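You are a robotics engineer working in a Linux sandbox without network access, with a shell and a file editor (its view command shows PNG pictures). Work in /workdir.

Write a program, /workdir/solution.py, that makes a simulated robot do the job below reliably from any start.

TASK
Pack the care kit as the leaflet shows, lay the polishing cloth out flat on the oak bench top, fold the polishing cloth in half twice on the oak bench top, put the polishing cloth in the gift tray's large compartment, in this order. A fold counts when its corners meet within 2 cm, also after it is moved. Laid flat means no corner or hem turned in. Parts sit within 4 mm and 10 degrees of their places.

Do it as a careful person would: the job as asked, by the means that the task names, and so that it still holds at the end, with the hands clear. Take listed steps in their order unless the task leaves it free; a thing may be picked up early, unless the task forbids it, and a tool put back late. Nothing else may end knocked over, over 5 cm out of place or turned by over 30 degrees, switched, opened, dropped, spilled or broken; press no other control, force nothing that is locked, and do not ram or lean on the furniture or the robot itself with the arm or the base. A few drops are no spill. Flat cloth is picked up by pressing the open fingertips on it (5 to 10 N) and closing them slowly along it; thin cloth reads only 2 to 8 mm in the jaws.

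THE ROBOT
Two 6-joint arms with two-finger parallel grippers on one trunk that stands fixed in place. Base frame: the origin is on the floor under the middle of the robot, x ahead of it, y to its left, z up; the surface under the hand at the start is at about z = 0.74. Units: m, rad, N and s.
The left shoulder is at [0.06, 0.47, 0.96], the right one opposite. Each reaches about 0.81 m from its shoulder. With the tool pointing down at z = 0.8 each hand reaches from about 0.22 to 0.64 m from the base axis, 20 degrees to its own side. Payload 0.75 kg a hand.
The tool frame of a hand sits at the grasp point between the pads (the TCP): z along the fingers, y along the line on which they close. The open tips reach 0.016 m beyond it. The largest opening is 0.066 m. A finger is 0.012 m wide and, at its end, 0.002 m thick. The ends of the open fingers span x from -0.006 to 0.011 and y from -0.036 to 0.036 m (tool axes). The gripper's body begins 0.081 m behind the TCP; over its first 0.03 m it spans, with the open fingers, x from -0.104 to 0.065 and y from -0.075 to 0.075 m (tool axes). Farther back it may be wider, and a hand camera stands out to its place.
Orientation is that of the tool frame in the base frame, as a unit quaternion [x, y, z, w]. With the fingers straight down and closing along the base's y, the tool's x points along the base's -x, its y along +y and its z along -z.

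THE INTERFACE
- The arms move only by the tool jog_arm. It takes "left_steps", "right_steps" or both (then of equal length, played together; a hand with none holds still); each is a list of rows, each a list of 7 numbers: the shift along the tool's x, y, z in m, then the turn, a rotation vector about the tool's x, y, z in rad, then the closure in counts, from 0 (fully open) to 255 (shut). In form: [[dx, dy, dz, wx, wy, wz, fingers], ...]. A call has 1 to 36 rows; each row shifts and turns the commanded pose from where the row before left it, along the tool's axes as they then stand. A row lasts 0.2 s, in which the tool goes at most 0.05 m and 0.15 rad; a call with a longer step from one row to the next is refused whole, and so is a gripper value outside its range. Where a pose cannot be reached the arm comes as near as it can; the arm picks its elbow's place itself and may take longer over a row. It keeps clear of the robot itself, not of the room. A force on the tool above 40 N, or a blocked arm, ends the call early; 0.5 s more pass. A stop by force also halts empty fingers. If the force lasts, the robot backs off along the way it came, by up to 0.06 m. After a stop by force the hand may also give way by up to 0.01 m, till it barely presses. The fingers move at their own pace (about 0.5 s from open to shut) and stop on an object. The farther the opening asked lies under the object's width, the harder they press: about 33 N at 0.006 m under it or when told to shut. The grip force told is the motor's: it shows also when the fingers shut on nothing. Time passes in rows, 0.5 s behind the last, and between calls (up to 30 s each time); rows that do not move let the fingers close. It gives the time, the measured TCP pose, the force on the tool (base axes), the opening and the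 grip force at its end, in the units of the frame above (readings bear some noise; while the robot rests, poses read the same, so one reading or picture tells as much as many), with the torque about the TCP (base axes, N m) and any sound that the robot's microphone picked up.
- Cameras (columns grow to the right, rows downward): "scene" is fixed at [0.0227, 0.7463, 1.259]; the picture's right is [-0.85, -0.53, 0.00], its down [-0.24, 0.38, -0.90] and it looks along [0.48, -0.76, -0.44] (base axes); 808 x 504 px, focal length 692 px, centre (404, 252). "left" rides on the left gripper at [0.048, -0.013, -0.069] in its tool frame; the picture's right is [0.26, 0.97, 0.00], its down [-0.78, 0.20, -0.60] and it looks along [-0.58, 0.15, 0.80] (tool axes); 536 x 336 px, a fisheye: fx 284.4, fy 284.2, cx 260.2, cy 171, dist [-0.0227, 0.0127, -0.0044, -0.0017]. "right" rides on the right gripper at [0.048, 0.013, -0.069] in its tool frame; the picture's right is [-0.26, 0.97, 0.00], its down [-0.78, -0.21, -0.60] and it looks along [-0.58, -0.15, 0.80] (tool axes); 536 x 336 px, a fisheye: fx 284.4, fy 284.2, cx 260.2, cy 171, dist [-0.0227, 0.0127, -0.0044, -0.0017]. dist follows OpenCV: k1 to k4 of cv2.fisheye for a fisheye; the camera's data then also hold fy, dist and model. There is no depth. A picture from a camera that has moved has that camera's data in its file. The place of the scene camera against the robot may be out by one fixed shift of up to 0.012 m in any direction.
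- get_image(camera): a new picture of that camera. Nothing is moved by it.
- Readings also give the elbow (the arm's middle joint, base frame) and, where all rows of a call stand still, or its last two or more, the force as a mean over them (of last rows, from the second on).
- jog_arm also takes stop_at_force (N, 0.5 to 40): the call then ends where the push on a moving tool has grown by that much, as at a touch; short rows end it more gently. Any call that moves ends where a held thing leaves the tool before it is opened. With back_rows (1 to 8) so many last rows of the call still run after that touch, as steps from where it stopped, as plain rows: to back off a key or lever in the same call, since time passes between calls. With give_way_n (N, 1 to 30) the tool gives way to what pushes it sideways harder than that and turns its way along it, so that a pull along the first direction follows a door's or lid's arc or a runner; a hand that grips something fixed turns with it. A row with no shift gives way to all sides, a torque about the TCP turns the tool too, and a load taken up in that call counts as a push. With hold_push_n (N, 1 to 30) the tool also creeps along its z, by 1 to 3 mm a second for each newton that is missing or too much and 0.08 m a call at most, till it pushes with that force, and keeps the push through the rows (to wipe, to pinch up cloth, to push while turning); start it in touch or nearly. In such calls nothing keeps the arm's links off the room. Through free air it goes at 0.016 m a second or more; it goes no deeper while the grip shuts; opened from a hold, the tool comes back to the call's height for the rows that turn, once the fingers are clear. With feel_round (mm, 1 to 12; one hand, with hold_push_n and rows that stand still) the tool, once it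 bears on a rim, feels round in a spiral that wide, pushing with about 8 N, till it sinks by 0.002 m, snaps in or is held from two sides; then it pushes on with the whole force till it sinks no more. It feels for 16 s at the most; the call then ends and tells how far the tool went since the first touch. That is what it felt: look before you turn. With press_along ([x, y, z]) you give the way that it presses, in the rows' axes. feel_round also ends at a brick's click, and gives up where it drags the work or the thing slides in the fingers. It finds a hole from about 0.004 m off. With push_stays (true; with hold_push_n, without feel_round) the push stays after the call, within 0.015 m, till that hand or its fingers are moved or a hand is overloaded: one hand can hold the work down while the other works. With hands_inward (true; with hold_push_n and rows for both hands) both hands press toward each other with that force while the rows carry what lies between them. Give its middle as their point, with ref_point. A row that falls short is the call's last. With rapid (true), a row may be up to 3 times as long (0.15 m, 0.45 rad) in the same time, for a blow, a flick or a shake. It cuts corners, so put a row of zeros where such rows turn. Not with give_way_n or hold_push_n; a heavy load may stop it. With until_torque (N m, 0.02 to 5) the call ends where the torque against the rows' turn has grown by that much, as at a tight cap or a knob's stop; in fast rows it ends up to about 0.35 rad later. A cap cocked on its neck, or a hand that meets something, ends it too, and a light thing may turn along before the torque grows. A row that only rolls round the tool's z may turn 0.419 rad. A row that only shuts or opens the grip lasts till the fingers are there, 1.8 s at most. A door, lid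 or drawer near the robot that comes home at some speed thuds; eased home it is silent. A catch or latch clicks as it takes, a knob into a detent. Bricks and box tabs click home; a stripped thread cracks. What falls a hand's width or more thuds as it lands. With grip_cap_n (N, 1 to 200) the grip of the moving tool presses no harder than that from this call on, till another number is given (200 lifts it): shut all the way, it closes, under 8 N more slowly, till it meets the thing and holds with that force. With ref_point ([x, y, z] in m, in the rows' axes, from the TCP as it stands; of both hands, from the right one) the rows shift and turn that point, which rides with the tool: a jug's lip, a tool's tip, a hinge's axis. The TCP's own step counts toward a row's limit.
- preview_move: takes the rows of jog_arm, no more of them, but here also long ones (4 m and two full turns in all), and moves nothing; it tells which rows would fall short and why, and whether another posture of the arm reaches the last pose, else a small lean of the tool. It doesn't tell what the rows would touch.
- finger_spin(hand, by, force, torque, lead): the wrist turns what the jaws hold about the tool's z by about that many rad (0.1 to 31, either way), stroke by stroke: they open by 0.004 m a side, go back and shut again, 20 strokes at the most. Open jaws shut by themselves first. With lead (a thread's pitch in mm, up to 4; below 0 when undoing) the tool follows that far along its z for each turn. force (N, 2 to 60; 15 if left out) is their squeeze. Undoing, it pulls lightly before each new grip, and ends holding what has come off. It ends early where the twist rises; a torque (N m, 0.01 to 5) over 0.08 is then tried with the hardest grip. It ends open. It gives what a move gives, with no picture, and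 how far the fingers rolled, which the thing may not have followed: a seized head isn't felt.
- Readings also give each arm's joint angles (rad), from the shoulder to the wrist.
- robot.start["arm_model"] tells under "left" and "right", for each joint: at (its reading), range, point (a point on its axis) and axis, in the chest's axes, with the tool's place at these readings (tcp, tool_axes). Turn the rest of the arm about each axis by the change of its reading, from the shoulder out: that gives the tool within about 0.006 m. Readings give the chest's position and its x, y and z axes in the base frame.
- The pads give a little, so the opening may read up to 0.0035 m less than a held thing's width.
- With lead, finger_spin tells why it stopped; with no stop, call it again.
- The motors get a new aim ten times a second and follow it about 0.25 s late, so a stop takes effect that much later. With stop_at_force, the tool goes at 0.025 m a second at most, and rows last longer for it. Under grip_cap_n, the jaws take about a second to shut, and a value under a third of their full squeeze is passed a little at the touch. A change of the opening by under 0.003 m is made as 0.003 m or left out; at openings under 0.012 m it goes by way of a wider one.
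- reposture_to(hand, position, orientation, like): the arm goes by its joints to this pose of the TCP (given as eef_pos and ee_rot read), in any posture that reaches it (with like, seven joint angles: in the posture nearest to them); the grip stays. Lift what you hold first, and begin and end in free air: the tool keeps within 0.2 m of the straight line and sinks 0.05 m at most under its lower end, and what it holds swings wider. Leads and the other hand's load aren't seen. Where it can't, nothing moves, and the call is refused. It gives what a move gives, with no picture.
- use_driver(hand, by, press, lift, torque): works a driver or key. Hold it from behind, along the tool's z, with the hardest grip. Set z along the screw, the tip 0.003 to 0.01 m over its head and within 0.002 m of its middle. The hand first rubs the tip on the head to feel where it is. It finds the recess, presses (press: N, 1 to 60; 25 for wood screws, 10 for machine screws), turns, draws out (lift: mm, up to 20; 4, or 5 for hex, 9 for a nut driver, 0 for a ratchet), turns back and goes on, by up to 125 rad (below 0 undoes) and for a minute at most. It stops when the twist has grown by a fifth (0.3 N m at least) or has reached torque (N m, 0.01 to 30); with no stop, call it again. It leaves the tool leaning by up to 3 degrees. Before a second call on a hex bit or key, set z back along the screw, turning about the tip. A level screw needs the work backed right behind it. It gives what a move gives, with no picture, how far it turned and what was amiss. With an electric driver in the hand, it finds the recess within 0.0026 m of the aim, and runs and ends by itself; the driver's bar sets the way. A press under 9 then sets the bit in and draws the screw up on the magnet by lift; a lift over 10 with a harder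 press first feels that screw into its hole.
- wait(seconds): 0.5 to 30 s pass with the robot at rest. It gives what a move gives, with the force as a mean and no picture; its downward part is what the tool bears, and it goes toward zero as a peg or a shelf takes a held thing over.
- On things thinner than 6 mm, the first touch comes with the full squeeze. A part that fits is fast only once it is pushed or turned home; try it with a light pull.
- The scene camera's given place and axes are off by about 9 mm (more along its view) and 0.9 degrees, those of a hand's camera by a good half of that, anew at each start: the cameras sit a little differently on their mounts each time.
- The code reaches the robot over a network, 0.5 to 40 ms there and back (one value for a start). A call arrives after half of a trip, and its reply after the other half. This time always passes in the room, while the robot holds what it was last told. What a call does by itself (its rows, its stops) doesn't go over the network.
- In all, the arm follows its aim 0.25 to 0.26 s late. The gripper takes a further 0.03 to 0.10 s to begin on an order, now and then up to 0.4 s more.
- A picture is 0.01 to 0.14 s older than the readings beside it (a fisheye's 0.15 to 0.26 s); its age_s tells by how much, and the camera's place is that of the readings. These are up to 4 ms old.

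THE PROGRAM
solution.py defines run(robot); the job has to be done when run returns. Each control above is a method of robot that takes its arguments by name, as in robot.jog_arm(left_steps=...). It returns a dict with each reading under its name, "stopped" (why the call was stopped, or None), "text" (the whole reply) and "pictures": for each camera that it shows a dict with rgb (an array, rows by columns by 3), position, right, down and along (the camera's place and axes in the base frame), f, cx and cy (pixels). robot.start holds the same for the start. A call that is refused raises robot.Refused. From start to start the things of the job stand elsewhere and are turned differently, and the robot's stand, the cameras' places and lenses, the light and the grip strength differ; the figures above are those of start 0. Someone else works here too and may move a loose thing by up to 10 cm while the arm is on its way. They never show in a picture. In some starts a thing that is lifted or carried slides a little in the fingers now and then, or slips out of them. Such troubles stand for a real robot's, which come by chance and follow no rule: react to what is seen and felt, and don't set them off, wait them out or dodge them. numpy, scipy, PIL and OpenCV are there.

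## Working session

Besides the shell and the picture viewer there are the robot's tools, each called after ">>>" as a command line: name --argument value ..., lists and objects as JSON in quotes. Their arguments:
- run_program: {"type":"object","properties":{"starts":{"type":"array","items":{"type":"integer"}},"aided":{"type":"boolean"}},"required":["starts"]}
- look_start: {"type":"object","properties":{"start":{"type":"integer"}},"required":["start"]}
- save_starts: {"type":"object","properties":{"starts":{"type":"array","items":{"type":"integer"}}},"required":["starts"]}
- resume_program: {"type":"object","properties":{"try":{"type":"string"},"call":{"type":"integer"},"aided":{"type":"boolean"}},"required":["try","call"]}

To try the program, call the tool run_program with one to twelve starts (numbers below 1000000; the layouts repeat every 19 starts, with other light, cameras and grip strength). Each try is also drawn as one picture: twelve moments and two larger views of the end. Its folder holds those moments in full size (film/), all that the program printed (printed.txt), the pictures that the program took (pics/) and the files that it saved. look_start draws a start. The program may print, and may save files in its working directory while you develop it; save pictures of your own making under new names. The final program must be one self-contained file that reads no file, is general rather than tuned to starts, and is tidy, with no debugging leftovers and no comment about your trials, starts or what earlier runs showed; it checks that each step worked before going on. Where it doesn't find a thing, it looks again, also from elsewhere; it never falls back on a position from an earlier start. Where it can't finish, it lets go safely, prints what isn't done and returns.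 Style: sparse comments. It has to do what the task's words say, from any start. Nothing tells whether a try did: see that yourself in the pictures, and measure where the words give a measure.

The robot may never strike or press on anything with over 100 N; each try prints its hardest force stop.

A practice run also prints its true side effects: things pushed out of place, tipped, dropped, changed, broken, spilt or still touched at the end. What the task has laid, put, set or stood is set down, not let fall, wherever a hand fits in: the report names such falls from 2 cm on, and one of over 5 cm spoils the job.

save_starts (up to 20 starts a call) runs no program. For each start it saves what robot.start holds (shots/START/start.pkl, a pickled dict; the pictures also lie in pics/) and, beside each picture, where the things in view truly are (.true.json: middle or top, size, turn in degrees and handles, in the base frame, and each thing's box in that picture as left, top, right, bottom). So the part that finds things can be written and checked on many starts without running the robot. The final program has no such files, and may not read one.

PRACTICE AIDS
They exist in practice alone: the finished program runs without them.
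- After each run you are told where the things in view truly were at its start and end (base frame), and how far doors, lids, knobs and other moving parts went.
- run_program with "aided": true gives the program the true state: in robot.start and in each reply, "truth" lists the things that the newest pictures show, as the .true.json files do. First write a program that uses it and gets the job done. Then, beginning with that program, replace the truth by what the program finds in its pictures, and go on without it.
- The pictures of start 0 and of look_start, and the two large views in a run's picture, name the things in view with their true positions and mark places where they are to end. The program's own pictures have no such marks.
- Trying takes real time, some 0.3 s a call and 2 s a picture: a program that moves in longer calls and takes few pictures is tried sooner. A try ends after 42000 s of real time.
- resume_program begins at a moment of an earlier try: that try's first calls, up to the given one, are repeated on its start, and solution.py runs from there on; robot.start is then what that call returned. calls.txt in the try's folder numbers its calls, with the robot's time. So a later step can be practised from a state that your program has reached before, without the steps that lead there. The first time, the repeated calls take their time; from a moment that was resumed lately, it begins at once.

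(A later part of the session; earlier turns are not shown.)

View /workdir/tmp/m.png

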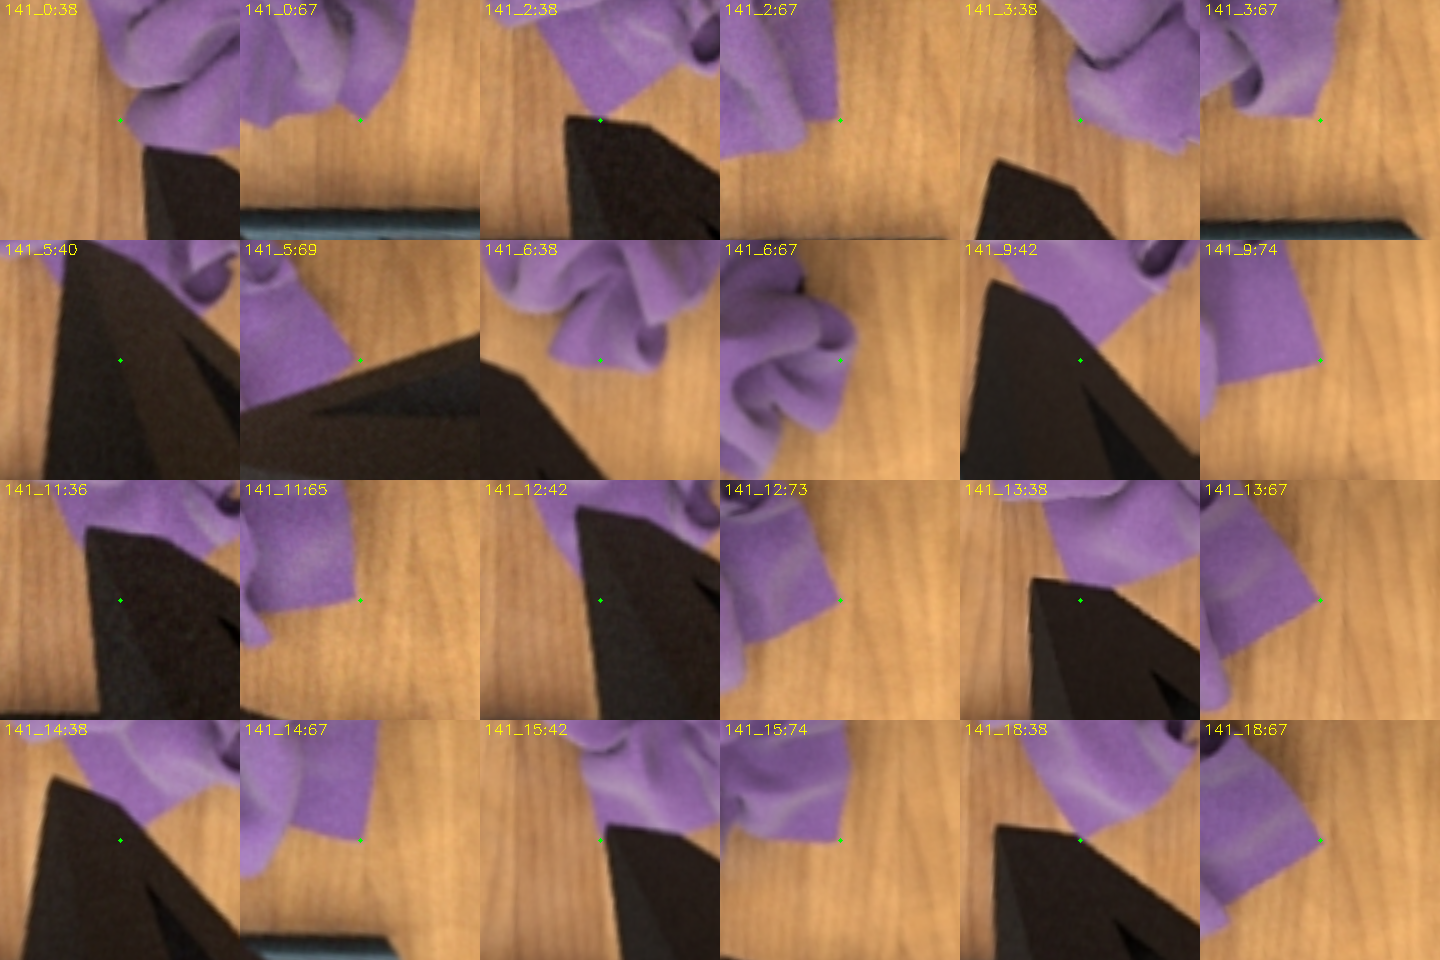

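```bash
cd /workdir; ls; ls src dev | head -100; wc -l src/*.py; cat src/m_folds.py
```

```text
__pycache__
build.py
crop.py
dev
last.sh
mont.py
pics
runs
shots
solution.py
src
start0
tmp
dev:
__pycache__
a.py
acts.sh
b.py
b2.py
ba1.py
ba2.py
c1.py
cache.py
collect.py
common.py
common_old.py
d1.py
d10.py
d11.py
d12.py
d13.py
d2.py
d3.py
d4.py
d5.py
d6.py
d7.py
d8.py
d9.py
dry.py
e.py
ed.py
ev.py
f1.py
f2.py
folds.py
fv.py
g1.py
g2.py
h1.py
j1.py
k1.py
k2.py
k3.py
k4.py
kit.py
l1.py
l2.py
lag.py
lag2.py
lag3.py
last.py
lg.sh
m1.py
m2.py
m3.py
m4.py
m5.py
m6.py
mid.py
mk.py
o1.py
off.py
outl.py
p0.py
p1.py
p10.py
p2.py
p3.py
p4.py
p5.py
p6.py
p7.py
p8.py
p9.py
par.sh
pk.sh
pl.sh
pp.py
pr.py
pv.py
q.py
reach.py
rec.py
rel.sh
s1.py
s10.py
s2.py
s3.py
s4.py
s5.py
s6.py
s7.py
s8.py
s9.py
sees.py
show.py
smoke.py
stub.py
sum.sh
t1.py
t2.py
t3.py
   157 src/a_geom.py
   198 src/b_view.py
   168 src/c_arm.py
   164 src/d_rig.py
   202 src/e_tray.py
    90 src/f_survey.py
    94 src/g_bench.py
   179 src/h_parts.py
   341 src/i_packer.py
   181 src/k_outline.py
   451 src/l_folder.py
   221 src/m_folds.py
    55 src/n_job.py
  2501 total


class Folder(Spreader):
    """Folds the flat cloth twice and lays it in the tray."""
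    TWIST, SPAN = 0.2, 0.04

    def axes(self, outline):
        ahead = heading(outline.yaw())
        return ahead, np.cross(UP, ahead) * self.side

    def shift(self, outline, to, tail, slack=0.012):
        """Slides the folded cloth to a place and squares it there, its loose side toward `tail`."""
        for _ in range(4):
            by = round(wrap(bearing(tail) - bearing(self.tail) + outline.yaw()) / (math.pi / 2)) * math.pi / 2 - outline.yaw()
            if norm(to - outline.centre) < slack and abs(by) < 6.5 * slack:
                return outline
            self.turn(outline, to, by)
            outline = self.see(0.25)
        raise Trouble("the cloth does not slide to its place")

    def midline(self, outline):
        """For each hand the end of the line that halves the cloth, and the way outward there."""
        ahead, out = self.axes(outline)
        return {arm: ((outline.corner(ahead, way) + outline.corner(-ahead, way)) / 2 + 0.002 * ahead, way)
                for arm, way in ((self.helper, -out), (self.main, out))}

    def pinch_at(self, outline, place, way):
        """The place and yaw of a pinch on the midline. Jaws set a little askew keep both halves in line."""
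        return outline.hem(place, way) - 0.021 * way + 0.0015 * self.out, outline.yaw() + self.side * (math.pi / 2 + self.TWIST)

    def foldable(self, outline):
        place, yaw = self.pinch_at(outline, *self.midline(outline)[self.helper])
        return abs(outline.yaw()) < 0.12 and next(self.stances(self.helper, [place], [yaw], self.SPAN), None) is not None

    def take_midline(self, outline):
        """Pinches both ends of the line that halves the cloth, a hand at each."""
        rig, helper, main, ends = self.rig, self.helper, self.main, self.midline(outline)
        facing = self.side_by_side({arm: self.pinch_at(outline, *ends[arm]) for arm in ends}, self.SPAN)
        for arm in ends:
            self.recheck(arm, outline)

        def pose(arm, height):
            return tip_pose(self.pinch_at(outline, *ends[arm])[0], height, facing[arm])
        rig.move({arm: [pose(arm, 0.05), pose(arm, 0.016)] for arm in ends}, 0.08, opening=self.SPAN, trust=1)
        rig.move({helper: [pose(helper, 0.006)], main: [pose(main, 0.003)]}, 0.04, trust=0)
        self.press(main, [(main.aim(), self.SPAN)] * 4, 5)
        for arm in ends:
            self.gather(arm)
        self.lift(helper, main, rise=0.02, still=2)
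        if not (self.holds(helper) and self.holds(main)):
            self.let_go(helper, main, opening=0.025)
            raise Trouble("the cloth cannot be pinched")

    def first_fold(self, outline):
        """Lets the cloth hang doubled from its middle line, and draws it onto the bench with the fold toward the tray."""
        self.take_midline(outline)
        holds = {arm: (at(arm.tips(), 0), arm.aim()[1]) for arm in self.rig.arms}
        middle, end = at(self.helper.tips() + self.main.tips(), 0) / 2, self.spot(0.155, 0.045)
        start = end + 0.18 * self.out

        def pose(arm, place, height, share, lean=0.0):
            (tips, R), turn = holds[arm], rz(-share * (self.side * math.pi / 2 + outline.yaw()))
            R = rot(np.cross(self.out, UP) * lean) @ turn @ blend(R, downward(bearing(-R[:, 0])), share)
            return self.over(arm, place + turn @ (tips - middle), height, R)
        up = [(middle, 0.15, 0)] + [(middle + t * (start - middle), 0.16, t) for t in (0.25, 0.5, 0.75, 1)]
        down = [(start + t * (end - start), height, 1, lean) for t, height, lean in
                ((0, 0.134, 0), (0.2, 0.122, 0), (0.38, 0.106, 0.03), (0.6, 0.072, 0.1), (0.78, 0.04, 0.2), (0.91, 0.022, 0.3), (1, 0.014, 0.3))]
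        for marks, still in (([(middle, 0.09, 0)], 2), (up, 5), (down, 0)):
            self.rig.move({arm: [pose(arm, *mark) for mark in marks] for arm in holds}, 0.1, still=still)
        self.let_go(*holds, opening=0.025)
        self.last_seen, self.tail = end + 0.07 * self.out, self.out

    def take_fold(self, arm, outline, place, inward, span=0.04, lean=0.6, follow=0.004):
        """Slips one finger under a folded edge and shuts the jaws, which meanwhile `follow` it inward."""
        def pose(depth, height, opening=span):
            return finger_pose(edge + depth * inward, self.floor(edge) + height, R, opening)
        for share in (1, 0.85, 0.7):
            R = downward(wrap(2 * bearing(inward) + math.pi) / 2, share * lean, bearing(inward))
            if arm.solve(*finger_pose(outline.hem(place(), -inward) - 0.02 * inward, 0, R, span), 0.002) is not None:
                break
        for bite in (0.008, 0.013, 0.018):
            self.hover(arm, outline.hem(place(), -inward), R, 0.04)
            self.recheck(arm, outline)
            edge = outline.hem(place(), -inward)
            if self.rig.hand_gap(pose(-0.014, 0.006), span, ("bench",)) < 0:
                raise Trouble("the hand has no room at the cloth")
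            self.rig.move({arm: [pose(-0.014, 0.04), pose(-0.014, 0.014)]}, 0.08, opening=span, trust=1)
            self.rig.move({arm: [pose(-0.014, 0.001)]}, 0.04, trust=0)
            steps = [(-0.014, span), *np.linspace((-0.014, span), (bite, span), 5),
                     *np.linspace((bite, span), (bite + follow, 0), 8)] + [(bite + follow, 0)] * 2
            self.press(arm, [(pose(depth, 0.001, width), width) for depth, width in steps], 3)
            if self.holds(arm):
                return
            self.let_go(arm, opening=0.02)
        raise Trouble("the cloth cannot be taken by its fold")

    def take_corners(self, outline, entry):
        """Runs a finger under the strip's raised end and along it to the free corners, and shuts the jaws on both."""
        rig, arm, (ahead, out) = self.rig, self.main, self.axes(outline)
        R = rot(np.cross(UP, out) * 0.45) @ downward(bearing(-out), 0.72, bearing(ahead))
        rig.go(arm, arm.solve(*finger_pose(outline.corner(-ahead, out), 0.05, R, 0.05)), 0.05, alone=False, still=1)
        outline.refresh(rig.look(arm))
        start, clamp = entry - 0.015 * ahead, outline.corner(-ahead, out) - 0.027 * out + 0.017 * ahead
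        with contextlib.suppress(Stopped):
            rig.move({arm: [finger_pose(start, height, R, 0.05) for height in (0.025, 0.014)]}, 0.08, trust=1)
            rig.move({arm: [finger_pose(p, 0.007, R, 0.05) for p in (start, entry + 0.018 * ahead, clamp)]}, 0.04, still=1)
            rig.play({arm: self.rows(arm, [(finger_pose(clamp, 0.007, R, w), w) for w in np.r_[np.linspace(0.05, 0, 10), 0, 0]])})
        if not (self.holds(arm) and self.holds(self.helper)):
            rig.grip([arm], max(arm.opening, 0.02), 3)
            rig.move({arm: [(arm.aim()[0] - 0.05 * R[:, 2], R)]}, 0.05)

    def take_end(self, outline):
        """Takes the strip's near end, with one hand at the fold and one at the free corners."""
        rig, helper, (ahead, out) = self.rig, self.helper, self.axes(outline)
        rig.park(self.main)
        self.take_fold(helper, outline, lambda: outline.corner(-ahead, -out) + 0.014 * ahead, out)
        hold, first, R = at(helper.tips(), 0), helper.aim()[1], downward(bearing(ahead), 0.9, bearing(out))
        rig.move({helper: [self.over(helper, hold + 0.005 * out, 0.044, R)]}, 0.08, still=1, trust=1)
        for _ in range(3):
            if helper.tips()[2] < BENCH_Z + 0.048:
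                rig.move({helper: [self.over(helper, hold + 0.009 * out, 0.055, R)]}, 0.08, still=1, trust=0.8)
        for _ in range(3):
            if self.holds(helper) and not self.holds(self.main):
                self.take_corners(outline, outline.hem(hold + 0.042 * out, -ahead))
        if not (self.holds(helper) and self.holds(self.main)):
            rig.move({helper: [self.over(helper, hold, 0.012, first)]}, 0.08)
            self.let_go(helper, opening=0.02)
            raise Trouble("the strip's end cannot be taken")

    def second_fold(self, outline):
        """Turns the strip's near end over onto its far one, which the lift draws into the reach of both hands."""
        outline = self.shift(outline, self.spot(0.475 - self.origin[0], 0.146), self.out)
        rig, helper, main, before, (ahead, out) = self.rig, self.helper, self.main, copy.copy(outline), self.axes(outline)
        corner, hem = before.corner(ahead, out), unit(before.corner(ahead, -out) - before.corner(ahead, out))
        self.take_end(outline)
        goals = {helper: corner + (0.029 + min(0.093, norm(main.tips() - helper.tips()))) * hem, main: corner + 0.029 * hem}

        def facing(arm, share):
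            def curve(*values):
                return np.interp(share, (0.1, 0.3, 0.5, 1), values)
            if arm is main:
                R = downward(bearing(-out), curve(0.7, 0.3, 0, -0.7), bearing(ahead))
                return rot(np.cross(UP, out) * curve(0.2, 0.15, 0.3, 0.3)) @ R
            R = downward(0, curve(0.9, 0.75, 0.55, 0.55), bearing(self.out))
            return rz(-0.3 * self.side * share) @ R @ rz(self.side * min(1.9, 2.5 * share))

        def raised(arm, far, height, share):
            top = goals[arm] + (max(self.front + 0.062, 0.29) - goals[arm][0]) * ahead
            return self.over(arm, arm.tips() + far * (top - arm.tips()), height, facing(arm, share))

        def swung(arm, turn, miss=0):
            radius = 0.12 - 0.015 * math.sin(turn)
            place = moved(goals[arm] + (radius * math.cos(turn) - 0.143) * ahead) + miss
            return self.over(arm, place, 0.013 + radius * math.sin(turn), facing(arm, 1 - turn / math.pi))
        rig.move({arm: [raised(arm, *mark) for mark in ((0.2, 0.053, 0.1), (0.7, 0.12, 0.3), (1, 0.175, 0.5))] for arm in goals}, 0.1, still=2)
        for turns in ((1.5, 1.0), (0.65, 0.35)):
            moved = before.slide([rig.look(arm) for arm in goals], ahead, 0.07, 0.23)
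            rig.move({arm: [swung(arm, turn) for turn in turns] for arm in goals}, 0.1, still=2)
        miss = cloth_tip(rig.look(main), moved(corner), unit(moved(corner) - moved(corner - ahead - out))) - moved(corner)
        rig.move({arm: [swung(arm, turn, miss) for turn in (0.2, 0.0)] for arm in goals}, 0.06, still=1)
        rig.play({arm: self.rows(arm, [((p + (arm is main) * R[:, 1] * np.sign(R[2, 1]) * w / 2, R), w) for w in (0.009, 0.018)])
                  for arm in goals for p, R in [arm.aim()]}, trust=0)
        rig.move({arm: [(p + far * (1 if arm is main else 0.3) * ahead + rise * UP, R)
                        for far, rise in ((0.015, 0.004), (0.032, 0.012), (0.036, 0.06))]
                  for arm in goals for p, R in [arm.aim()]}, 0.05)
        self.last_seen, self.tail = moved(before.centre + 0.07 * ahead), unit(ahead + out)

    def stow(self, outline):
        """Turns the packet's last fold toward the tray, and draws it by that fold into the large compartment."""
        find_tray(self.rig, self.tray, self.main)
        if not self.floor(outline.centre - 0.04 * self.out):
            outline = self.shift(outline, self.spot(0.125, 0.235), self.out - self.AHEAD, 0.04)
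        arm, (ahead, out) = self.helper if self.floor(outline.centre - 0.04 * self.out) else self.main, self.axes(outline)
        self.take_fold(arm, outline, lambda: outline.centre - 0.07 * out - 0.005 * ahead, out, 0.028, 0.78, 0.012)
        middle, inward = at(self.tray.world([-0.04, 0, 0]), 0), -rz(self.tray.yaw) @ self.out
        start, first, last = at(arm.tips(), 0), arm.aim()[1], downward(self.tray.yaw + 0.1 * self.side)
        self.last_seen = middle = middle + (start - outline.centre) @ ahead * heading(self.tray.yaw)
        marks = [(start + 0.02 * inward, 0.04, 0.2)] + [
            (middle + far * inward, height, share) for far, height, share in ((-0.14, 0.065, 0.6), (-0.06, 0.065, 1), (0.018, 0.05, 1))
            if far > (start - middle) @ inward + 0.02] + [(middle + 0.045 * inward, 0.016, 1)]
        self.rig.move({arm: [self.over(arm, place, height, blend(first, last, t)) for place, height, t in marks]}, 0.1, trust=1)
        self.let_go(arm, opening=0.03, rise=0.09)

    def pat(self, outline):
        """Pats down the loose corners of the packet in the tray."""
        arm, (ahead, out) = self.main, self.axes(outline)
        corner, way = outline.corner(-ahead, out), unit(out - ahead)
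        R = self.stance(arm, [corner - 0.016 * way], [bearing(way) + k * math.pi for k in (1, 0)], 0.006, 0.4, 0.014)
        self.hover(arm, corner - 0.026 * way, R, 0.006)
        self.rig.move({arm: [tip_pose(corner - 0.026 * way, 0.04, R)]}, 0.08, trust=1, still=1)
        self.rig.move({arm: [tip_pose(corner - inset * way, h, R) for inset, h in ((0.018, 0.022), (0.016, 0.008))]}, 0.04, trust=0, still=10)
        self.lift(arm)

    def finish(self):
        """Looks at the cloth after each step and does what its shape calls for; an uneven fold is opened out again."""
        attempts, touches, self.last_seen = 0, [], self.see_basket().place
        for _ in range(16):
            try:
                outline, slack = attempts and self.see(0.25), 0.002 * (attempts - 1)
                if outline and outline.folded(2, slack + 0.012) and self.floor(outline.centre):
                    if self.tray.compartment_gap(outline.hem(outline.centre, self.out)) < -0.005 and len(touches) < 2:
                        touches.append(self.stow)
                    elif self.pat not in touches:
                        touches.append(self.pat)
                    elif self.tray.compartment_gap(outline.points) > -0.02:
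                        return
                    else:
                        break
                    touches[-1](outline)
                elif outline and outline.folded(2, slack):
                    self.stow(outline)
                elif outline and outline.folded(1, slack):
                    self.second_fold(outline)
                else:
                    attempts, touches = attempts + 1, []
                    self.first_fold(self.spread(self.foldable, shake_out=attempts > 1 and outline.share < 0.4))
            except Trouble:
                self.recover()
                if self.rig.clock > self.deadline:
                    raise
        raise Trouble("the cloth does not lie evenly folded in the compartment")
```

```bash
cd /workdir; cat src/l_folder.py
```

```text
class Hands:
    """The ways in which the hands take hold of cloth."""

    def __init__(self, rig):
        self.rig = rig

    def stances(self, arm, places, yaws, opening, give=0.0, floor=0.0, twist=0.0):
        """Orientations, the best first, with which both fingertips can stand on the bench at the places."""
        options = [(0.5 * k + 1.5 * abs(turn) + abs(lean), yaw + turn, lean) for k, yaw in enumerate(yaws)
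                   for turn in np.arange(-give, give + 0.01, 0.2) for lean in np.arange(-0.6, 0.91, 0.1)]
        for _, yaw, lean in sorted(options):
            R = downward(yaw, lean)
            poses = [tip_pose(place, floor + height, R @ rz(-k * twist)) for k, place in enumerate(places)
                     for height in (0.0, 0.03, 0.065)]
            joints = [arm.solve(*pose, 0.008) for pose in poses]
            if all(q is not None and q[4] > 0.12 for q in joints) and all(
                    self.rig.hand_gap(pose, opening, touch=("bench",)) > 0.007 for pose in poses):
                yield R

    def stance(self, *args, **options):
        for found in self.stances(*args, **options):
            return found
        raise Trouble("the hand has no room at the cloth")

    def side_by_side(self, holds, opening):
        """Brings both hands over their places, as upright as leaves room between them."""
        def options(arm):
            place, yaw = holds[arm]
            return [(R[2, 2], R, [arm.solve(*tip_pose(place, h, R)) for h in (0, 0.065)])
                    for R in self.stances(arm, [place], [yaw], opening)]
        first, second = holds
        for a, b in sorted(itertools.product(options(first), options(second)), key=lambda pair: pair[0][0] + pair[1][0]):
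            if all(self.rig.apart(first, p, q) > 0.016 for p, q in itertools.product(a[2], b[2])):
                facing = {first: a[1], second: b[1]}
                self.rig.park(second)
                for arm, R in facing.items():
                    self.hover(arm, holds[arm][0], R, 0.05, alone=False)
                return facing
        raise Trouble("the hands have no room side by side")

    def hover(self, arm, place, R, opening=OPEN, floor=0.0, alone=True):
        self.rig.go(arm, arm.solve(*tip_pose(place, floor + 0.065, R)), opening, alone=alone, still=1)

    def touch(self, arm, place, R, opening, floor=0.0):
        self.rig.move({arm: [tip_pose(place, floor + h, R) for h in (0.05, 0.016)]}, 0.08, opening=opening, trust=1)
        self.rig.move({arm: [tip_pose(place, floor + 0.003, R)]}, 0.04, trust=0)

    def recheck(self, arm, outline):
        if not outline.refresh(self.rig.look(arm)):
            raise Trouble("the cloth has moved")

    @staticmethod
    def rows(arm, steps):
        rows = [arm.row(q, opening) for pose, opening in steps for q in [arm.solve(*pose)] if q is not None]
        if not rows:
            raise Trouble("a pose is out of reach")
        return rows

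    def press(self, arm, steps, force):
        """Runs steps of pose and opening while the fingertips bear on the bench."""
        self.rig.push(arm, self.rows(arm, steps), force)

    def gather(self, arm, drift=0 * UP, force=5):
        """Shuts the fingers along the bench, the one toward `drift` staying put."""
        (p, R), opening = arm.aim(), arm.opening
        widths = [opening] * 2 + list(np.linspace(opening, 0, 2 + round(opening / 0.0055))) + [0, 0]
        self.press(arm, [((p + drift * (opening - width) / 2, R), width) for width in widths], force)
        arm.opening = 0.0

    def pinch(self, arm, drift=0 * UP, force=5):
        """Gathers cloth between the fingers and tries the hold with a short lift."""
        self.gather(arm, drift, force)
        with contextlib.suppress(Stopped):
            self.lift(arm, rise=0.018, still=2)
            return self.holds(arm)
        return False

    @staticmethod
    def holds(arm):
        return arm.opening == 0 and 0.0009 < arm.width < 0.025

    def let_go(self, *arms, opening=0.04, rise=0.07):
        self.rig.grip(arms, opening, 3)
        self.lift(*arms, rise=rise)

    def lift(self, *arms, rise=0.07, **options):
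        poses = {arm: (arm.aim()[0] + rise * UP, arm.aim()[1]) for arm in arms}
        self.rig.move({arm: [(p, arm.leaning(p, R, 0.004))] for arm, (p, R) in poses.items()}, 0.12, **options)

    @staticmethod
    def over(arm, place, height, R):
        return tip_pose(place, height, arm.leaning(at(place, BENCH_Z + TIP + height), R))

    def smooth(self, arm, outline, corner):
        """Brushes out over a corner that stands up or is turned in, and presses it down."""
        way = unit(corner - outline.centre)
        start, end = corner - np.clip(0.035 + 2 * outline.misses(corner), 0.06, 0.11) * way, corner - 0.014 * way
        R = self.stance(arm, [start, end], [bearing(way) + k * math.pi / 2 for k in (0, 2, 1, 3)], 0.012, 0.4)
        self.hover(arm, start, R, 0.012)
        self.rig.move({arm: [tip_pose(start, 0.018, R)]}, 0.08, trust=1)
        self.rig.move({arm: [tip_pose(start + t * (end - start), h, R) for t, h in ((0.1, 0.007), (1, 0.005))]}, 0.05, trust=0)
        self.press(arm, [(tip_pose(end, 0.002, R), 0.012)] * 4, 2)
        self.lift(arm)

    def drag(self, arm, start, end, twist=0.0):
        """Slides the cloth with the fingertips pressed on it."""
        yaw = bearing(start - arm.chain.shoulder) - twist / 2
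        R = self.stance(arm, [start, end], [yaw, yaw + math.pi / 2, yaw - math.pi / 2], 0.012, 0.4, twist=twist)
        self.hover(arm, start, R, 0.012)
        self.touch(arm, start, R, 0.012)
        shares = np.r_[0, np.linspace(0, 1, int(norm(end - start) / 0.012) + 3), 1]
        self.press(arm, [(tip_pose(start + t * (end - start), 0.003, R @ rz(-t * twist)), 0.012) for t in shares], 2)
        self.lift(arm)


class Spreader(Hands):
    """Takes the cloth from its basket and lays it out flat beside the tray."""
    AHEAD, PATIENCE = heading(0), 1200

    def __init__(self, rig, tray, bench, basket, side):
        super().__init__(rig)
        self.tray, self.basket, self.side, self.out = tray, basket, side, heading(side * math.pi / 2)
        self.main = rig.left if side > 0 else rig.right
        self.helper, self.wall, self.front = rig.other(self.main), side * bench.sides[side], bench.front
        self.origin = (max(bench.front, 0.24) + 0.008) * self.AHEAD + (tray.footprint() @ self.out[:2]).max() * self.out
        self.home = self.last_seen = self.spot(0.141, 0.168)
        self.tail, self.deadline = -self.AHEAD, rig.clock + self.PATIENCE

    def spot(self, ahead, aside):
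        """A place, measured from where the tray's side meets the bench's front edge."""
        return self.origin + ahead * self.AHEAD + aside * self.out

    def views(self, place, distance=0.4, ways=((0.0, 0.1),)):
        """Pictures of a place, slanted in those of the given ways that the arm can manage."""
        arm, ray, views = self.main, unit([-0.42, 0.05 * self.side, 0.9]), []
        for toward, slant in ways:
            with contextlib.suppress(Trouble):
                q = viewpoint(self.rig, arm, at(place, BENCH_Z), distance, toward, slant, 0.4 * (toward - self.side), ray)
                self.rig.go(arm, q, OPEN, still=1)
                views.append(self.rig.look(arm))
        return views or sweep(self.rig, 0.32)

    def floor(self, place):
        """The height of what the cloth lies on at a place."""
        return (Tray.FLOOR - BENCH_Z) * (self.tray.compartment_gap(place) > 0)

    def see(self, distance=0.4):
        self.rig.park(self.helper)
        ways, z = ((1.3, 0.45), (0, -0.1), (-1.3, 0.45)), BENCH_Z + 0.002 + self.floor(self.last_seen)
        views = self.views(self.last_seen, distance, ways)
        outline = Outline(views, z)
        if outline.share < 0.04:
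            outline = Outline(sweep(self.rig, 0.32), z)
            if outline.share >= 0.04:
                views = self.views(outline.centre, distance, ways)
                outline = Outline(views, z)
        for _ in range(3):
            if len(outline.hidden) > 10:
                views += self.views(outline.hidden[len(outline.hidden) // 2], distance)
                outline = Outline(views, z)
        if outline.share < 0.04:
            raise Trouble("the cloth is nowhere to be seen")
        self.last_seen = outline.centre
        return outline

    def see_basket(self):
        near, facing = self.basket.place, self.basket.yaw
        basket = Basket.find(self.views(near, 0.4, ((1.0, 0.45), (-0.5, 0.2))), near, facing)
        if basket is None:
            views = sweep(self.rig, 0.38)
            for ahead, aside in itertools.product((0.2, 0.42), (0.2, 0.42)):
                basket = basket or Basket.find(views, self.spot(ahead, aside), facing)
        if basket is None:
            raise Trouble("the basket is nowhere to be seen")
        self.basket, self.rig.room["basket"] = basket, basket.solids()
        return basket

    def move_basket(self, goal):
        """Slides the basket by its near wall; turns it where there is room."""
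        def hold(place, yaw):
            return self.over(arm, place - Basket.RIM.mean() * heading(yaw), 0.035, downward(yaw - self.side * math.pi / 2))
        arm = self.main
        for _ in range(5):
            basket = self.see_basket()
            if norm(basket.place - goal.place) < 0.015 and abs(basket.yaw - goal.yaw) < 0.12:
                return
            p, R = hold(basket.place, basket.yaw)
            self.rig.go(arm, arm.solve(p - 0.06 * R[:, 2], R), 0.03)
            self.rig.move({arm: [(p, R)]}, 0.08)
            self.rig.grip([arm], 0.0, 4)
            if self.holds(arm):
                path = []
                for t in np.linspace(0, 1, 7)[1:]:
                    step = Basket(basket.place + t * (goal.place - basket.place), basket.yaw + t * (goal.yaw - basket.yaw))
                    excess = (step.footprint() @ self.out[:2]).max() + 0.012 - self.wall
                    path.append(hold(step.place - (t < 1) * max(0.0, excess) * self.out, step.yaw))
                with contextlib.suppress(Stopped):
                    self.rig.move({arm: path}, 0.08)
                yaw = bearing(-arm.pose()[1][:, 0]) + self.side * math.pi / 2
                self.basket = Basket(at(arm.tips(), 0) + Basket.RIM.mean() * heading(yaw), yaw)
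                self.rig.room["basket"] = self.basket.solids()
            self.rig.grip([arm], 0.024, 3)
            self.lift(arm, rise=0.06)
        raise Trouble("the basket cannot be moved")

    def draw_out(self):
        """Pinches the cloth at the basket's wall and draws it over that wall, so that two corners trail behind."""
        arm, leave = self.main, -self.out
        self.move_basket(Basket(self.spot(0.19, 0.49), 0.0))
        middle, R = self.basket.place - 0.02 * self.AHEAD, downward(bearing(leave), 0.4)
        # The hand backs off as it comes down, or it would stub the corner that hangs below it.
        path = ((0.06, 0, 0.13, 0.4), (0.135, 0, 0.14, 0.4), (0.24, 0, 0.11, 0.5), (0.405, -0.01, 0.1, 0.65), (0.405, -0.005, 0.08, 0.65),
                (0.385, 0.015, 0.06, 0.65), (0.36, 0.035, 0.035, 0.6))
        for depth in (0.06, 0.05, 0.04):
            self.hover(arm, middle + depth * leave, R, 0.04, 0.03)
            self.touch(arm, middle + depth * leave, R, 0.04, 0.007)
            if self.pinch(arm):
                self.last_seen, self.tail = middle + 0.3 * leave, -2 * leave
                self.rig.move({arm: [self.over(arm, middle + far * leave + ahead * self.AHEAD, height, downward(bearing(leave), lean))
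                                     for far, ahead, height, lean in path]}, 0.1)
                self.let_go(arm, rise=0.09)
                return self.see_basket()
            self.let_go(arm)
        raise Trouble("the cloth cannot be pinched in the basket")

    def turn(self, outline, to, by):
        """Slides and turns the cloth under the open fingertips."""
        arm, yaw = self.main, bearing(outline.centre - self.main.chain.shoulder) - by / 2
        self.hover(arm, outline.centre, downward(yaw))
        self.touch(arm, outline.centre, downward(yaw), OPEN)
        count = int(max(abs(by) / 0.09, norm(to - outline.centre) / 0.012)) + 3
        self.press(arm, [(tip_pose(outline.centre + t * (to - outline.centre), 0.003, downward(yaw + t * by)), OPEN)
                         for t in np.r_[0, np.linspace(0, 1, count), 1]], 3)
        self.lift(arm)
        self.last_seen, self.tail = to, rz(0.8 * by) @ self.tail

    def take_middle(self, place):
        """Pinches the cloth with both fingers on it, at a place or as near to it as there is room."""
        arm, yaw, floor = self.main, -self.side * math.pi / 2, self.floor(place)
        for step, way in itertools.product((0.0, 0.015, 0.03), np.arange(4) * math.pi / 2):
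            for R in self.stances(arm, [place + step * heading(way)], [yaw, 0.0], 0.04, 0.8, floor):
                self.hover(arm, place + step * heading(way), R, 0.04, 0.03)
                self.touch(arm, place + step * heading(way), R, 0.04, floor + 0.002)
                if self.pinch(arm):
                    return
                raise Trouble("the cloth cannot be pinched")
        raise Trouble("the hand has no room at the cloth")

    def make_way(self, poses):
        """Moves the helping hand, with its hold on the cloth, as little as leaves the other one room for some poses."""
        arm, rig, joints = self.helper, self.rig, [self.main.solve(*pose) for pose in poses]

        def clear(q):
            return min(rig.apart(arm, q, other) for other in joints) > 0.02 and norm(arm.pose(q)[0] - poses[0][0]) > 0.11
        if clear(arm.goal):
            return
        options = itertools.product(np.arange(0, 0.15, 0.02), (0.03, 0.05, 0.07, 0.1), (0.4, 0.7, 1.0))
        for aside, height, lean in sorted(options, key=lambda o: math.hypot(o[0], o[1]) + 0.02 * o[2]):
            R = rot(np.cross(self.out, UP) * lean) @ arm.upright()
            path = [(arm.aim()[0] + 0.025 * UP, arm.aim()[1]), self.over(arm, arm.tips() - aside * self.out, height, R)]
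            track = arm.track([(p, arm.leaning(p, R, 0.004)) for p, R in path], pieces=6)
            if track and clear(track[-1]) and all(q[4] > 0.1 and rig.arm_gap(arm, q) > 0.015 for q in track[5:]):
                return rig.follow({arm: track}, 0.1)
        raise Trouble("the hands have no room side by side")

    def take_hem(self, arm, outline, place, inward, yaw, least=0.022, alone=True):
        """Pinches a hem with one finger on the cloth and one beside it; `place()` finds the spot in the outline."""
        def middle():
            return outline.hem(place(), -inward) + (bite - 0.007) / 2 * inward
        for bite in least + np.array([0, 0.002, 0.003, 0.005, 0.009, 0.014]):
            opening, aim = bite + 0.007, middle()
            R = rot(np.cross(inward, UP) * 0.03) @ self.stance(arm, [aim], [yaw], opening, 0.2)
            if not alone:
                self.make_way([tip_pose(aim, height, R) for height in (0.0, 0.03, 0.065)])
            self.hover(arm, aim, R, 0.05, alone=alone)
            if not outline.refresh(self.rig.look(arm)) and alone:
                raise Trouble("the cloth has moved")
            if norm(middle() - aim) < 0.025:
                self.touch(arm, middle(), R, opening)
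                if self.pinch(arm, inward):
                    return
                self.let_go(arm, opening=0.02, rise=0.03)
        raise Trouble("the cloth's hem cannot be pinched")

    def trail(self):
        """Lets the cloth hang from one hand and draws it out along the bench, away from the robot."""
        arm, start, end = self.main, self.spot(0.04, 0.12), self.spot(0.34, 0.22)
        here, R = arm.tips(), downward(bearing(end - start) - self.side * math.pi / 2)
        self.rig.move({arm: [self.over(arm, here, 0.2, arm.aim()[1]), self.over(arm, here, 0.42, arm.upright())]}, 0.18)
        self.rig.follow({arm: [arm.solve(*self.over(arm, start, 0.4, R))]}, 0.15, still=3)
        self.rig.move({arm: [self.over(arm, start + (end - start) * share, height, R)
                             for share, height in ((0, 0.28), (0.75, 0.06), (1, 0.035), (1, 0.012))]}, 0.15)
        self.let_go(arm)
        self.last_seen, self.tail = end + 0.14 * unit(start - end), unit(start - end)

    def lay(self, width):
        """Lets the cloth hang between both hands and draws it onto the bench toward the robot."""
        a, b = (at(arm.tips(), 0) for arm in (self.helper, self.main))
        reach = max(x for x in np.arange(0, 0.33, 0.005) if norm(self.spot(x, 0.07) - at(self.helper.chain.shoulder, 0)) < 0.745)
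        far, near = self.spot(reach, 0.07 + width / 2), self.spot(max(0.24 - self.origin[0], reach - 0.3), 0.09 + width / 2)
        turn, up, down = wrap(bearing(self.out) - bearing(b - a)), {}, {}
        for arm, sign in ((self.helper, -1), (self.main, 1)):
            def pose(place, height, share=1.0, lean=0.0):
                spin = np.clip(turn, arm.goal[5] - 2.4, arm.goal[5] + 2.4)
                R = rot(np.cross(UP, sign * unit(b - a)) * 0.2) @ arm.upright()
                return self.over(arm, place, height, ry(lean) @ rz(share * spin) @ blend(arm.aim()[1], R, min(1.0, 2 * share)))
            up[arm] = []
            for t in np.linspace(0, 1, 6):
                half = sign * (t * width + (1 - t) * max(norm(b - a), 0.16)) / 2 * heading(bearing(b - a) + t * turn)
                middle = a + unit(b - a) * max(norm(b - a), 0.16) / 2
                up[arm].append(pose((1 - t) * middle + t * (far - 0.1 * self.AHEAD) + half, min(0.32, 0.1 + 0.7 * t), t))
            up[arm].append(pose(far + half, 0.3))
            down[arm] = [pose(far + (near - far) * share + half, height, 1, 0.2 * lean) for share, height, lean in
                         ((0, 0.255, 0), (0.36, 0.15, 0), (0.72, 0.05, 0.7), (1, 0.03, 1), (1, 0.01, 1))]
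        self.rig.move(up, 0.15, still=3)
        self.rig.move(down, 0.15)
        # The fingers leave toward the robot, which wipes out the hem that was rolled up between them.
        self.rig.grip(down, 0.014, 2)
        self.rig.move({arm: [(p - 0.022 * self.AHEAD + rise * UP, R) for rise in (0, 0.07)] for arm in down for p, R in [arm.aim()]}, 0.06)
        self.last_seen, self.tail = near + 0.12 * self.AHEAD, -self.AHEAD
        outline = self.see()
        self.tow(outline, outline.centre + (self.spot(0.36, 0) - outline.extreme(self.AHEAD)) @ self.AHEAD * self.AHEAD, -outline.yaw())

    def tow(self, outline, to, by=0.0):
        """Slides the cloth's middle to a place, pulling where the cloth swings round by about the angle wanted."""
        way, length = unit(to - outline.centre), norm(to - outline.centre)
        arms = outline.inside(0.035) - outline.centre
        arms = arms[arms @ way > 0.45 * (arms @ way).max()]
        radii, before = np.linalg.norm(arms, axis=1), np.arctan2(np.cross(way, arms)[:, 2], arms @ way)
        turns = 2 * np.arctan(np.tan(before / 2) * np.exp(-length * radii / (radii ** 2 + 0.013 * outline.share))) - before
        best = np.argmin(np.abs(turns - by) - 1.5 * arms @ way)
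        self.drag(self.main, outline.centre + arms[best], to + rz(turns[best]) @ arms[best], turns[best])
        self.last_seen, self.tail = to, rz(turns[best]) @ self.tail

    def clear_place(self, outline, to, by=0.0):
        """The nearest place for the cloth's middle that keeps it on the bench and off the tray when turned."""
        points = to + np.vstack([(outline.points - outline.centre) @ rz(t * by).T for t in (0.5, 0.75, 1)]) - self.origin
        return to + max(0.0, 0.002 - (points @ self.AHEAD).min()) * self.AHEAD + max(0.0, 0.02 - (points @ self.out).min()) * self.out

    def unroll(self, outline):
        """Draws the cloth away from where it falls short, which rolls out what is tucked under it."""
        ahead, aside = outline.shortfall()[1] @ np.column_stack([self.AHEAD, self.out])
        legs = [self.spot(0.185 - 0.04 * np.sign(ahead), 0.41), self.home + 0.008 * self.AHEAD]
        if aside > 0:
            legs = [self.spot(0.185 + 0.03 * np.sign(ahead), 0.41), self.spot(0.195 - 0.03 * np.sign(ahead), 0.19)]
        self.tow(outline, legs[0], -outline.yaw())
        outline = self.see()
        self.tow(outline, self.clear_place(outline, legs[1], -outline.yaw()), -outline.yaw())

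    def grips(self, outline):
        """The two corners, the helping hand's first, that most likely end one hem; None if there are no such."""
        def chance(pair):
            return pair[0].chance(self.tail) * pair[1].chance(self.tail) * (1 + outline.is_hem(*pair))
        pair = max((p for p in itertools.combinations(outline.corners, 2)
                    if 0.06 < norm(p[0].place - p[1].place) < 0.295 and chance(p) > 0.3), key=chance, default=None)
        return pair[::-1] if pair and np.cross(pair[0].spoke, pair[1].spoke)[2] * self.side > 0 else pair

    def bring(self, outline, corner, by):
        """Turns the cloth by about an angle, and slides a corner of it toward where the helping hand reaches."""
        def goal(turn):
            return self.clear_place(outline, near - rz(turn) @ corner.spoke, turn)
        near, there = self.spot(0.05, 0.06), self.spot(0.19, 0.4 if (outline.centre - self.origin) @ self.out < 0.3 else 0.19)
        if outline.share > 0.62 and abs(by) > 0.35:
            self.tow(outline, self.clear_place(outline, there, np.clip(by, -0.7, 0.7)), by)
        else:
            turn = min(by + np.linspace(-0.35, 0.35, 15), key=lambda t: norm(goal(t) + rz(t) @ corner.spoke - near) + 0.03 * abs(t - by))
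            self.turn(outline, goal(turn), 1.1 * turn)

    def open_out(self, outline):
        """Hangs the cloth from the best hold that its outline offers, and lays it down again."""
        for k in range(8):
            pair = self.grips(outline)
            if pair is None:
                break
            first, second = pair
            self.tail = 2 * unit(first.spoke + second.spoke)
            ahead, aside = (first.place - self.origin) @ np.column_stack([self.AHEAD, self.out])
            by = wrap(bearing(self.out + 0.25 * self.AHEAD) - bearing(second.place - first.place))
            if 0.005 < ahead < 0.11 + 0.01 * k and 0.015 < aside < 0.085 + 0.01 * k and abs(by) < 0.45:
                return self.lay(self.take_pair(outline, first, second))
            self.bring(outline, first, by)
            outline = self.see()
        place, inward = outline.straight_edge(sorted(outline.corners, key=lambda c: -c.chance(self.tail))[:2])
        self.take_hem(self.main, outline, lambda: place, inward, wrap(2 * bearing(inward) + math.pi) / 2, least=0.031)
        return self.trail()

    def take_pair(self, outline, first, second):
        """Takes a hem at both its corners; gives how far apart the hands may go."""
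        width = np.clip(norm(second.place - first.place) + 0.015, 0.23, 0.268) if outline.is_hem(first, second) else 0.268
        for arm, corner, other in ((self.helper, first, second), (self.main, second, first)):
            toward, inset = unit(other.place - corner.place), 0.022 if corner.angle > 1.25 else 0.028
            along = unit(max(corner.legs, key=lambda leg: leg @ toward) + 0.4 * toward)
            inward = np.cross(along, UP) * np.sign(np.cross(along, UP) @ sum(corner.legs))
            place = functools.partial(outline.beside, corner, inset * along)
            self.take_hem(arm, outline, place, inward, bearing(along), alone=arm is self.helper)
            width -= inset
        return width

    def spread(self, in_reach, shake_out):
        """Works the cloth until it lies flat, squarely in front of both hands."""
        parked, unrolled, smoothed, failures = Basket(self.spot(0.47, 0.45), 0.0), 0.0, 0, 2 * shake_out
        while self.rig.clock < self.deadline:
            outline = self.see()
            try:
                if outline.covers(self.basket.place) or outline.overlap(self.basket) > 0.5:
                    self.draw_out()
                elif failures % 3 == 2 or max(outline.overlap(self.basket), outline.overlap(self.tray)) > 0.02:
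                    self.take_middle((outline.extreme(heading(failures)) + outline.centre) / 2)
                    self.trail()
                elif norm(self.basket.place - parked.place) > 0.05:
                    self.move_basket(parked)
                elif (outline.extreme(-self.AHEAD) - self.origin) @ self.AHEAD < -0.009:
                    self.tow(outline, self.clear_place(outline, self.home) + 0.015 * self.AHEAD)
                elif outline.share > 0.88 and outline.curled() and smoothed < 2 - outline.flat():
                    smoothed += 1
                    for corner in outline.curled():
                        self.smooth(self.main, outline, corner)
                elif outline.flat():
                    if norm(self.home - outline.centre) < 0.02 and in_reach(outline):
                        return outline
                    if abs(outline.yaw()) > 0.1 + 2.5 * norm(self.home - outline.centre):
                        self.unroll(outline)
                    else:
                        self.tow(outline, self.home + 0.006 * unit(self.home - outline.centre), -outline.yaw() - 0.03 * self.side)
                elif outline.share > max(0.65, unrolled + 0.02):
                    unrolled, smoothed = outline.share, min(smoothed, 1)
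                    self.unroll(outline)
                else:
                    unrolled, smoothed = 0.0, 0
                    self.open_out(outline)
                failures = 0
            except Trouble:
                failures += 1
                self.recover()
        raise Trouble("the cloth does not lie flat")

    def recover(self):
        """Sets down whatever of the cloth the hands hold and raises them."""
        for arm in (self.helper, self.main):
            with contextlib.suppress(Trouble):
                holders = [a for a in self.rig.arms if self.holds(a)]
                if holders == [arm] and arm.tips()[2] > BENCH_Z + 0.025:
                    self.rig.park(self.rig.other(arm))
                    self.trail() if arm is self.main else self.rig.move(
                        {arm: [self.over(arm, self.spot(0.13, 0.09), height, arm.upright())
                               for height in (max(0.06, arm.tips()[2] - BENCH_Z - 0.05), 0.012)]}, 0.12)
            with contextlib.suppress(Trouble):
                if arm.opening == 0 or arm.tips()[2] < BENCH_Z + 0.05:
                    self.let_go(arm, opening=0.03)
```

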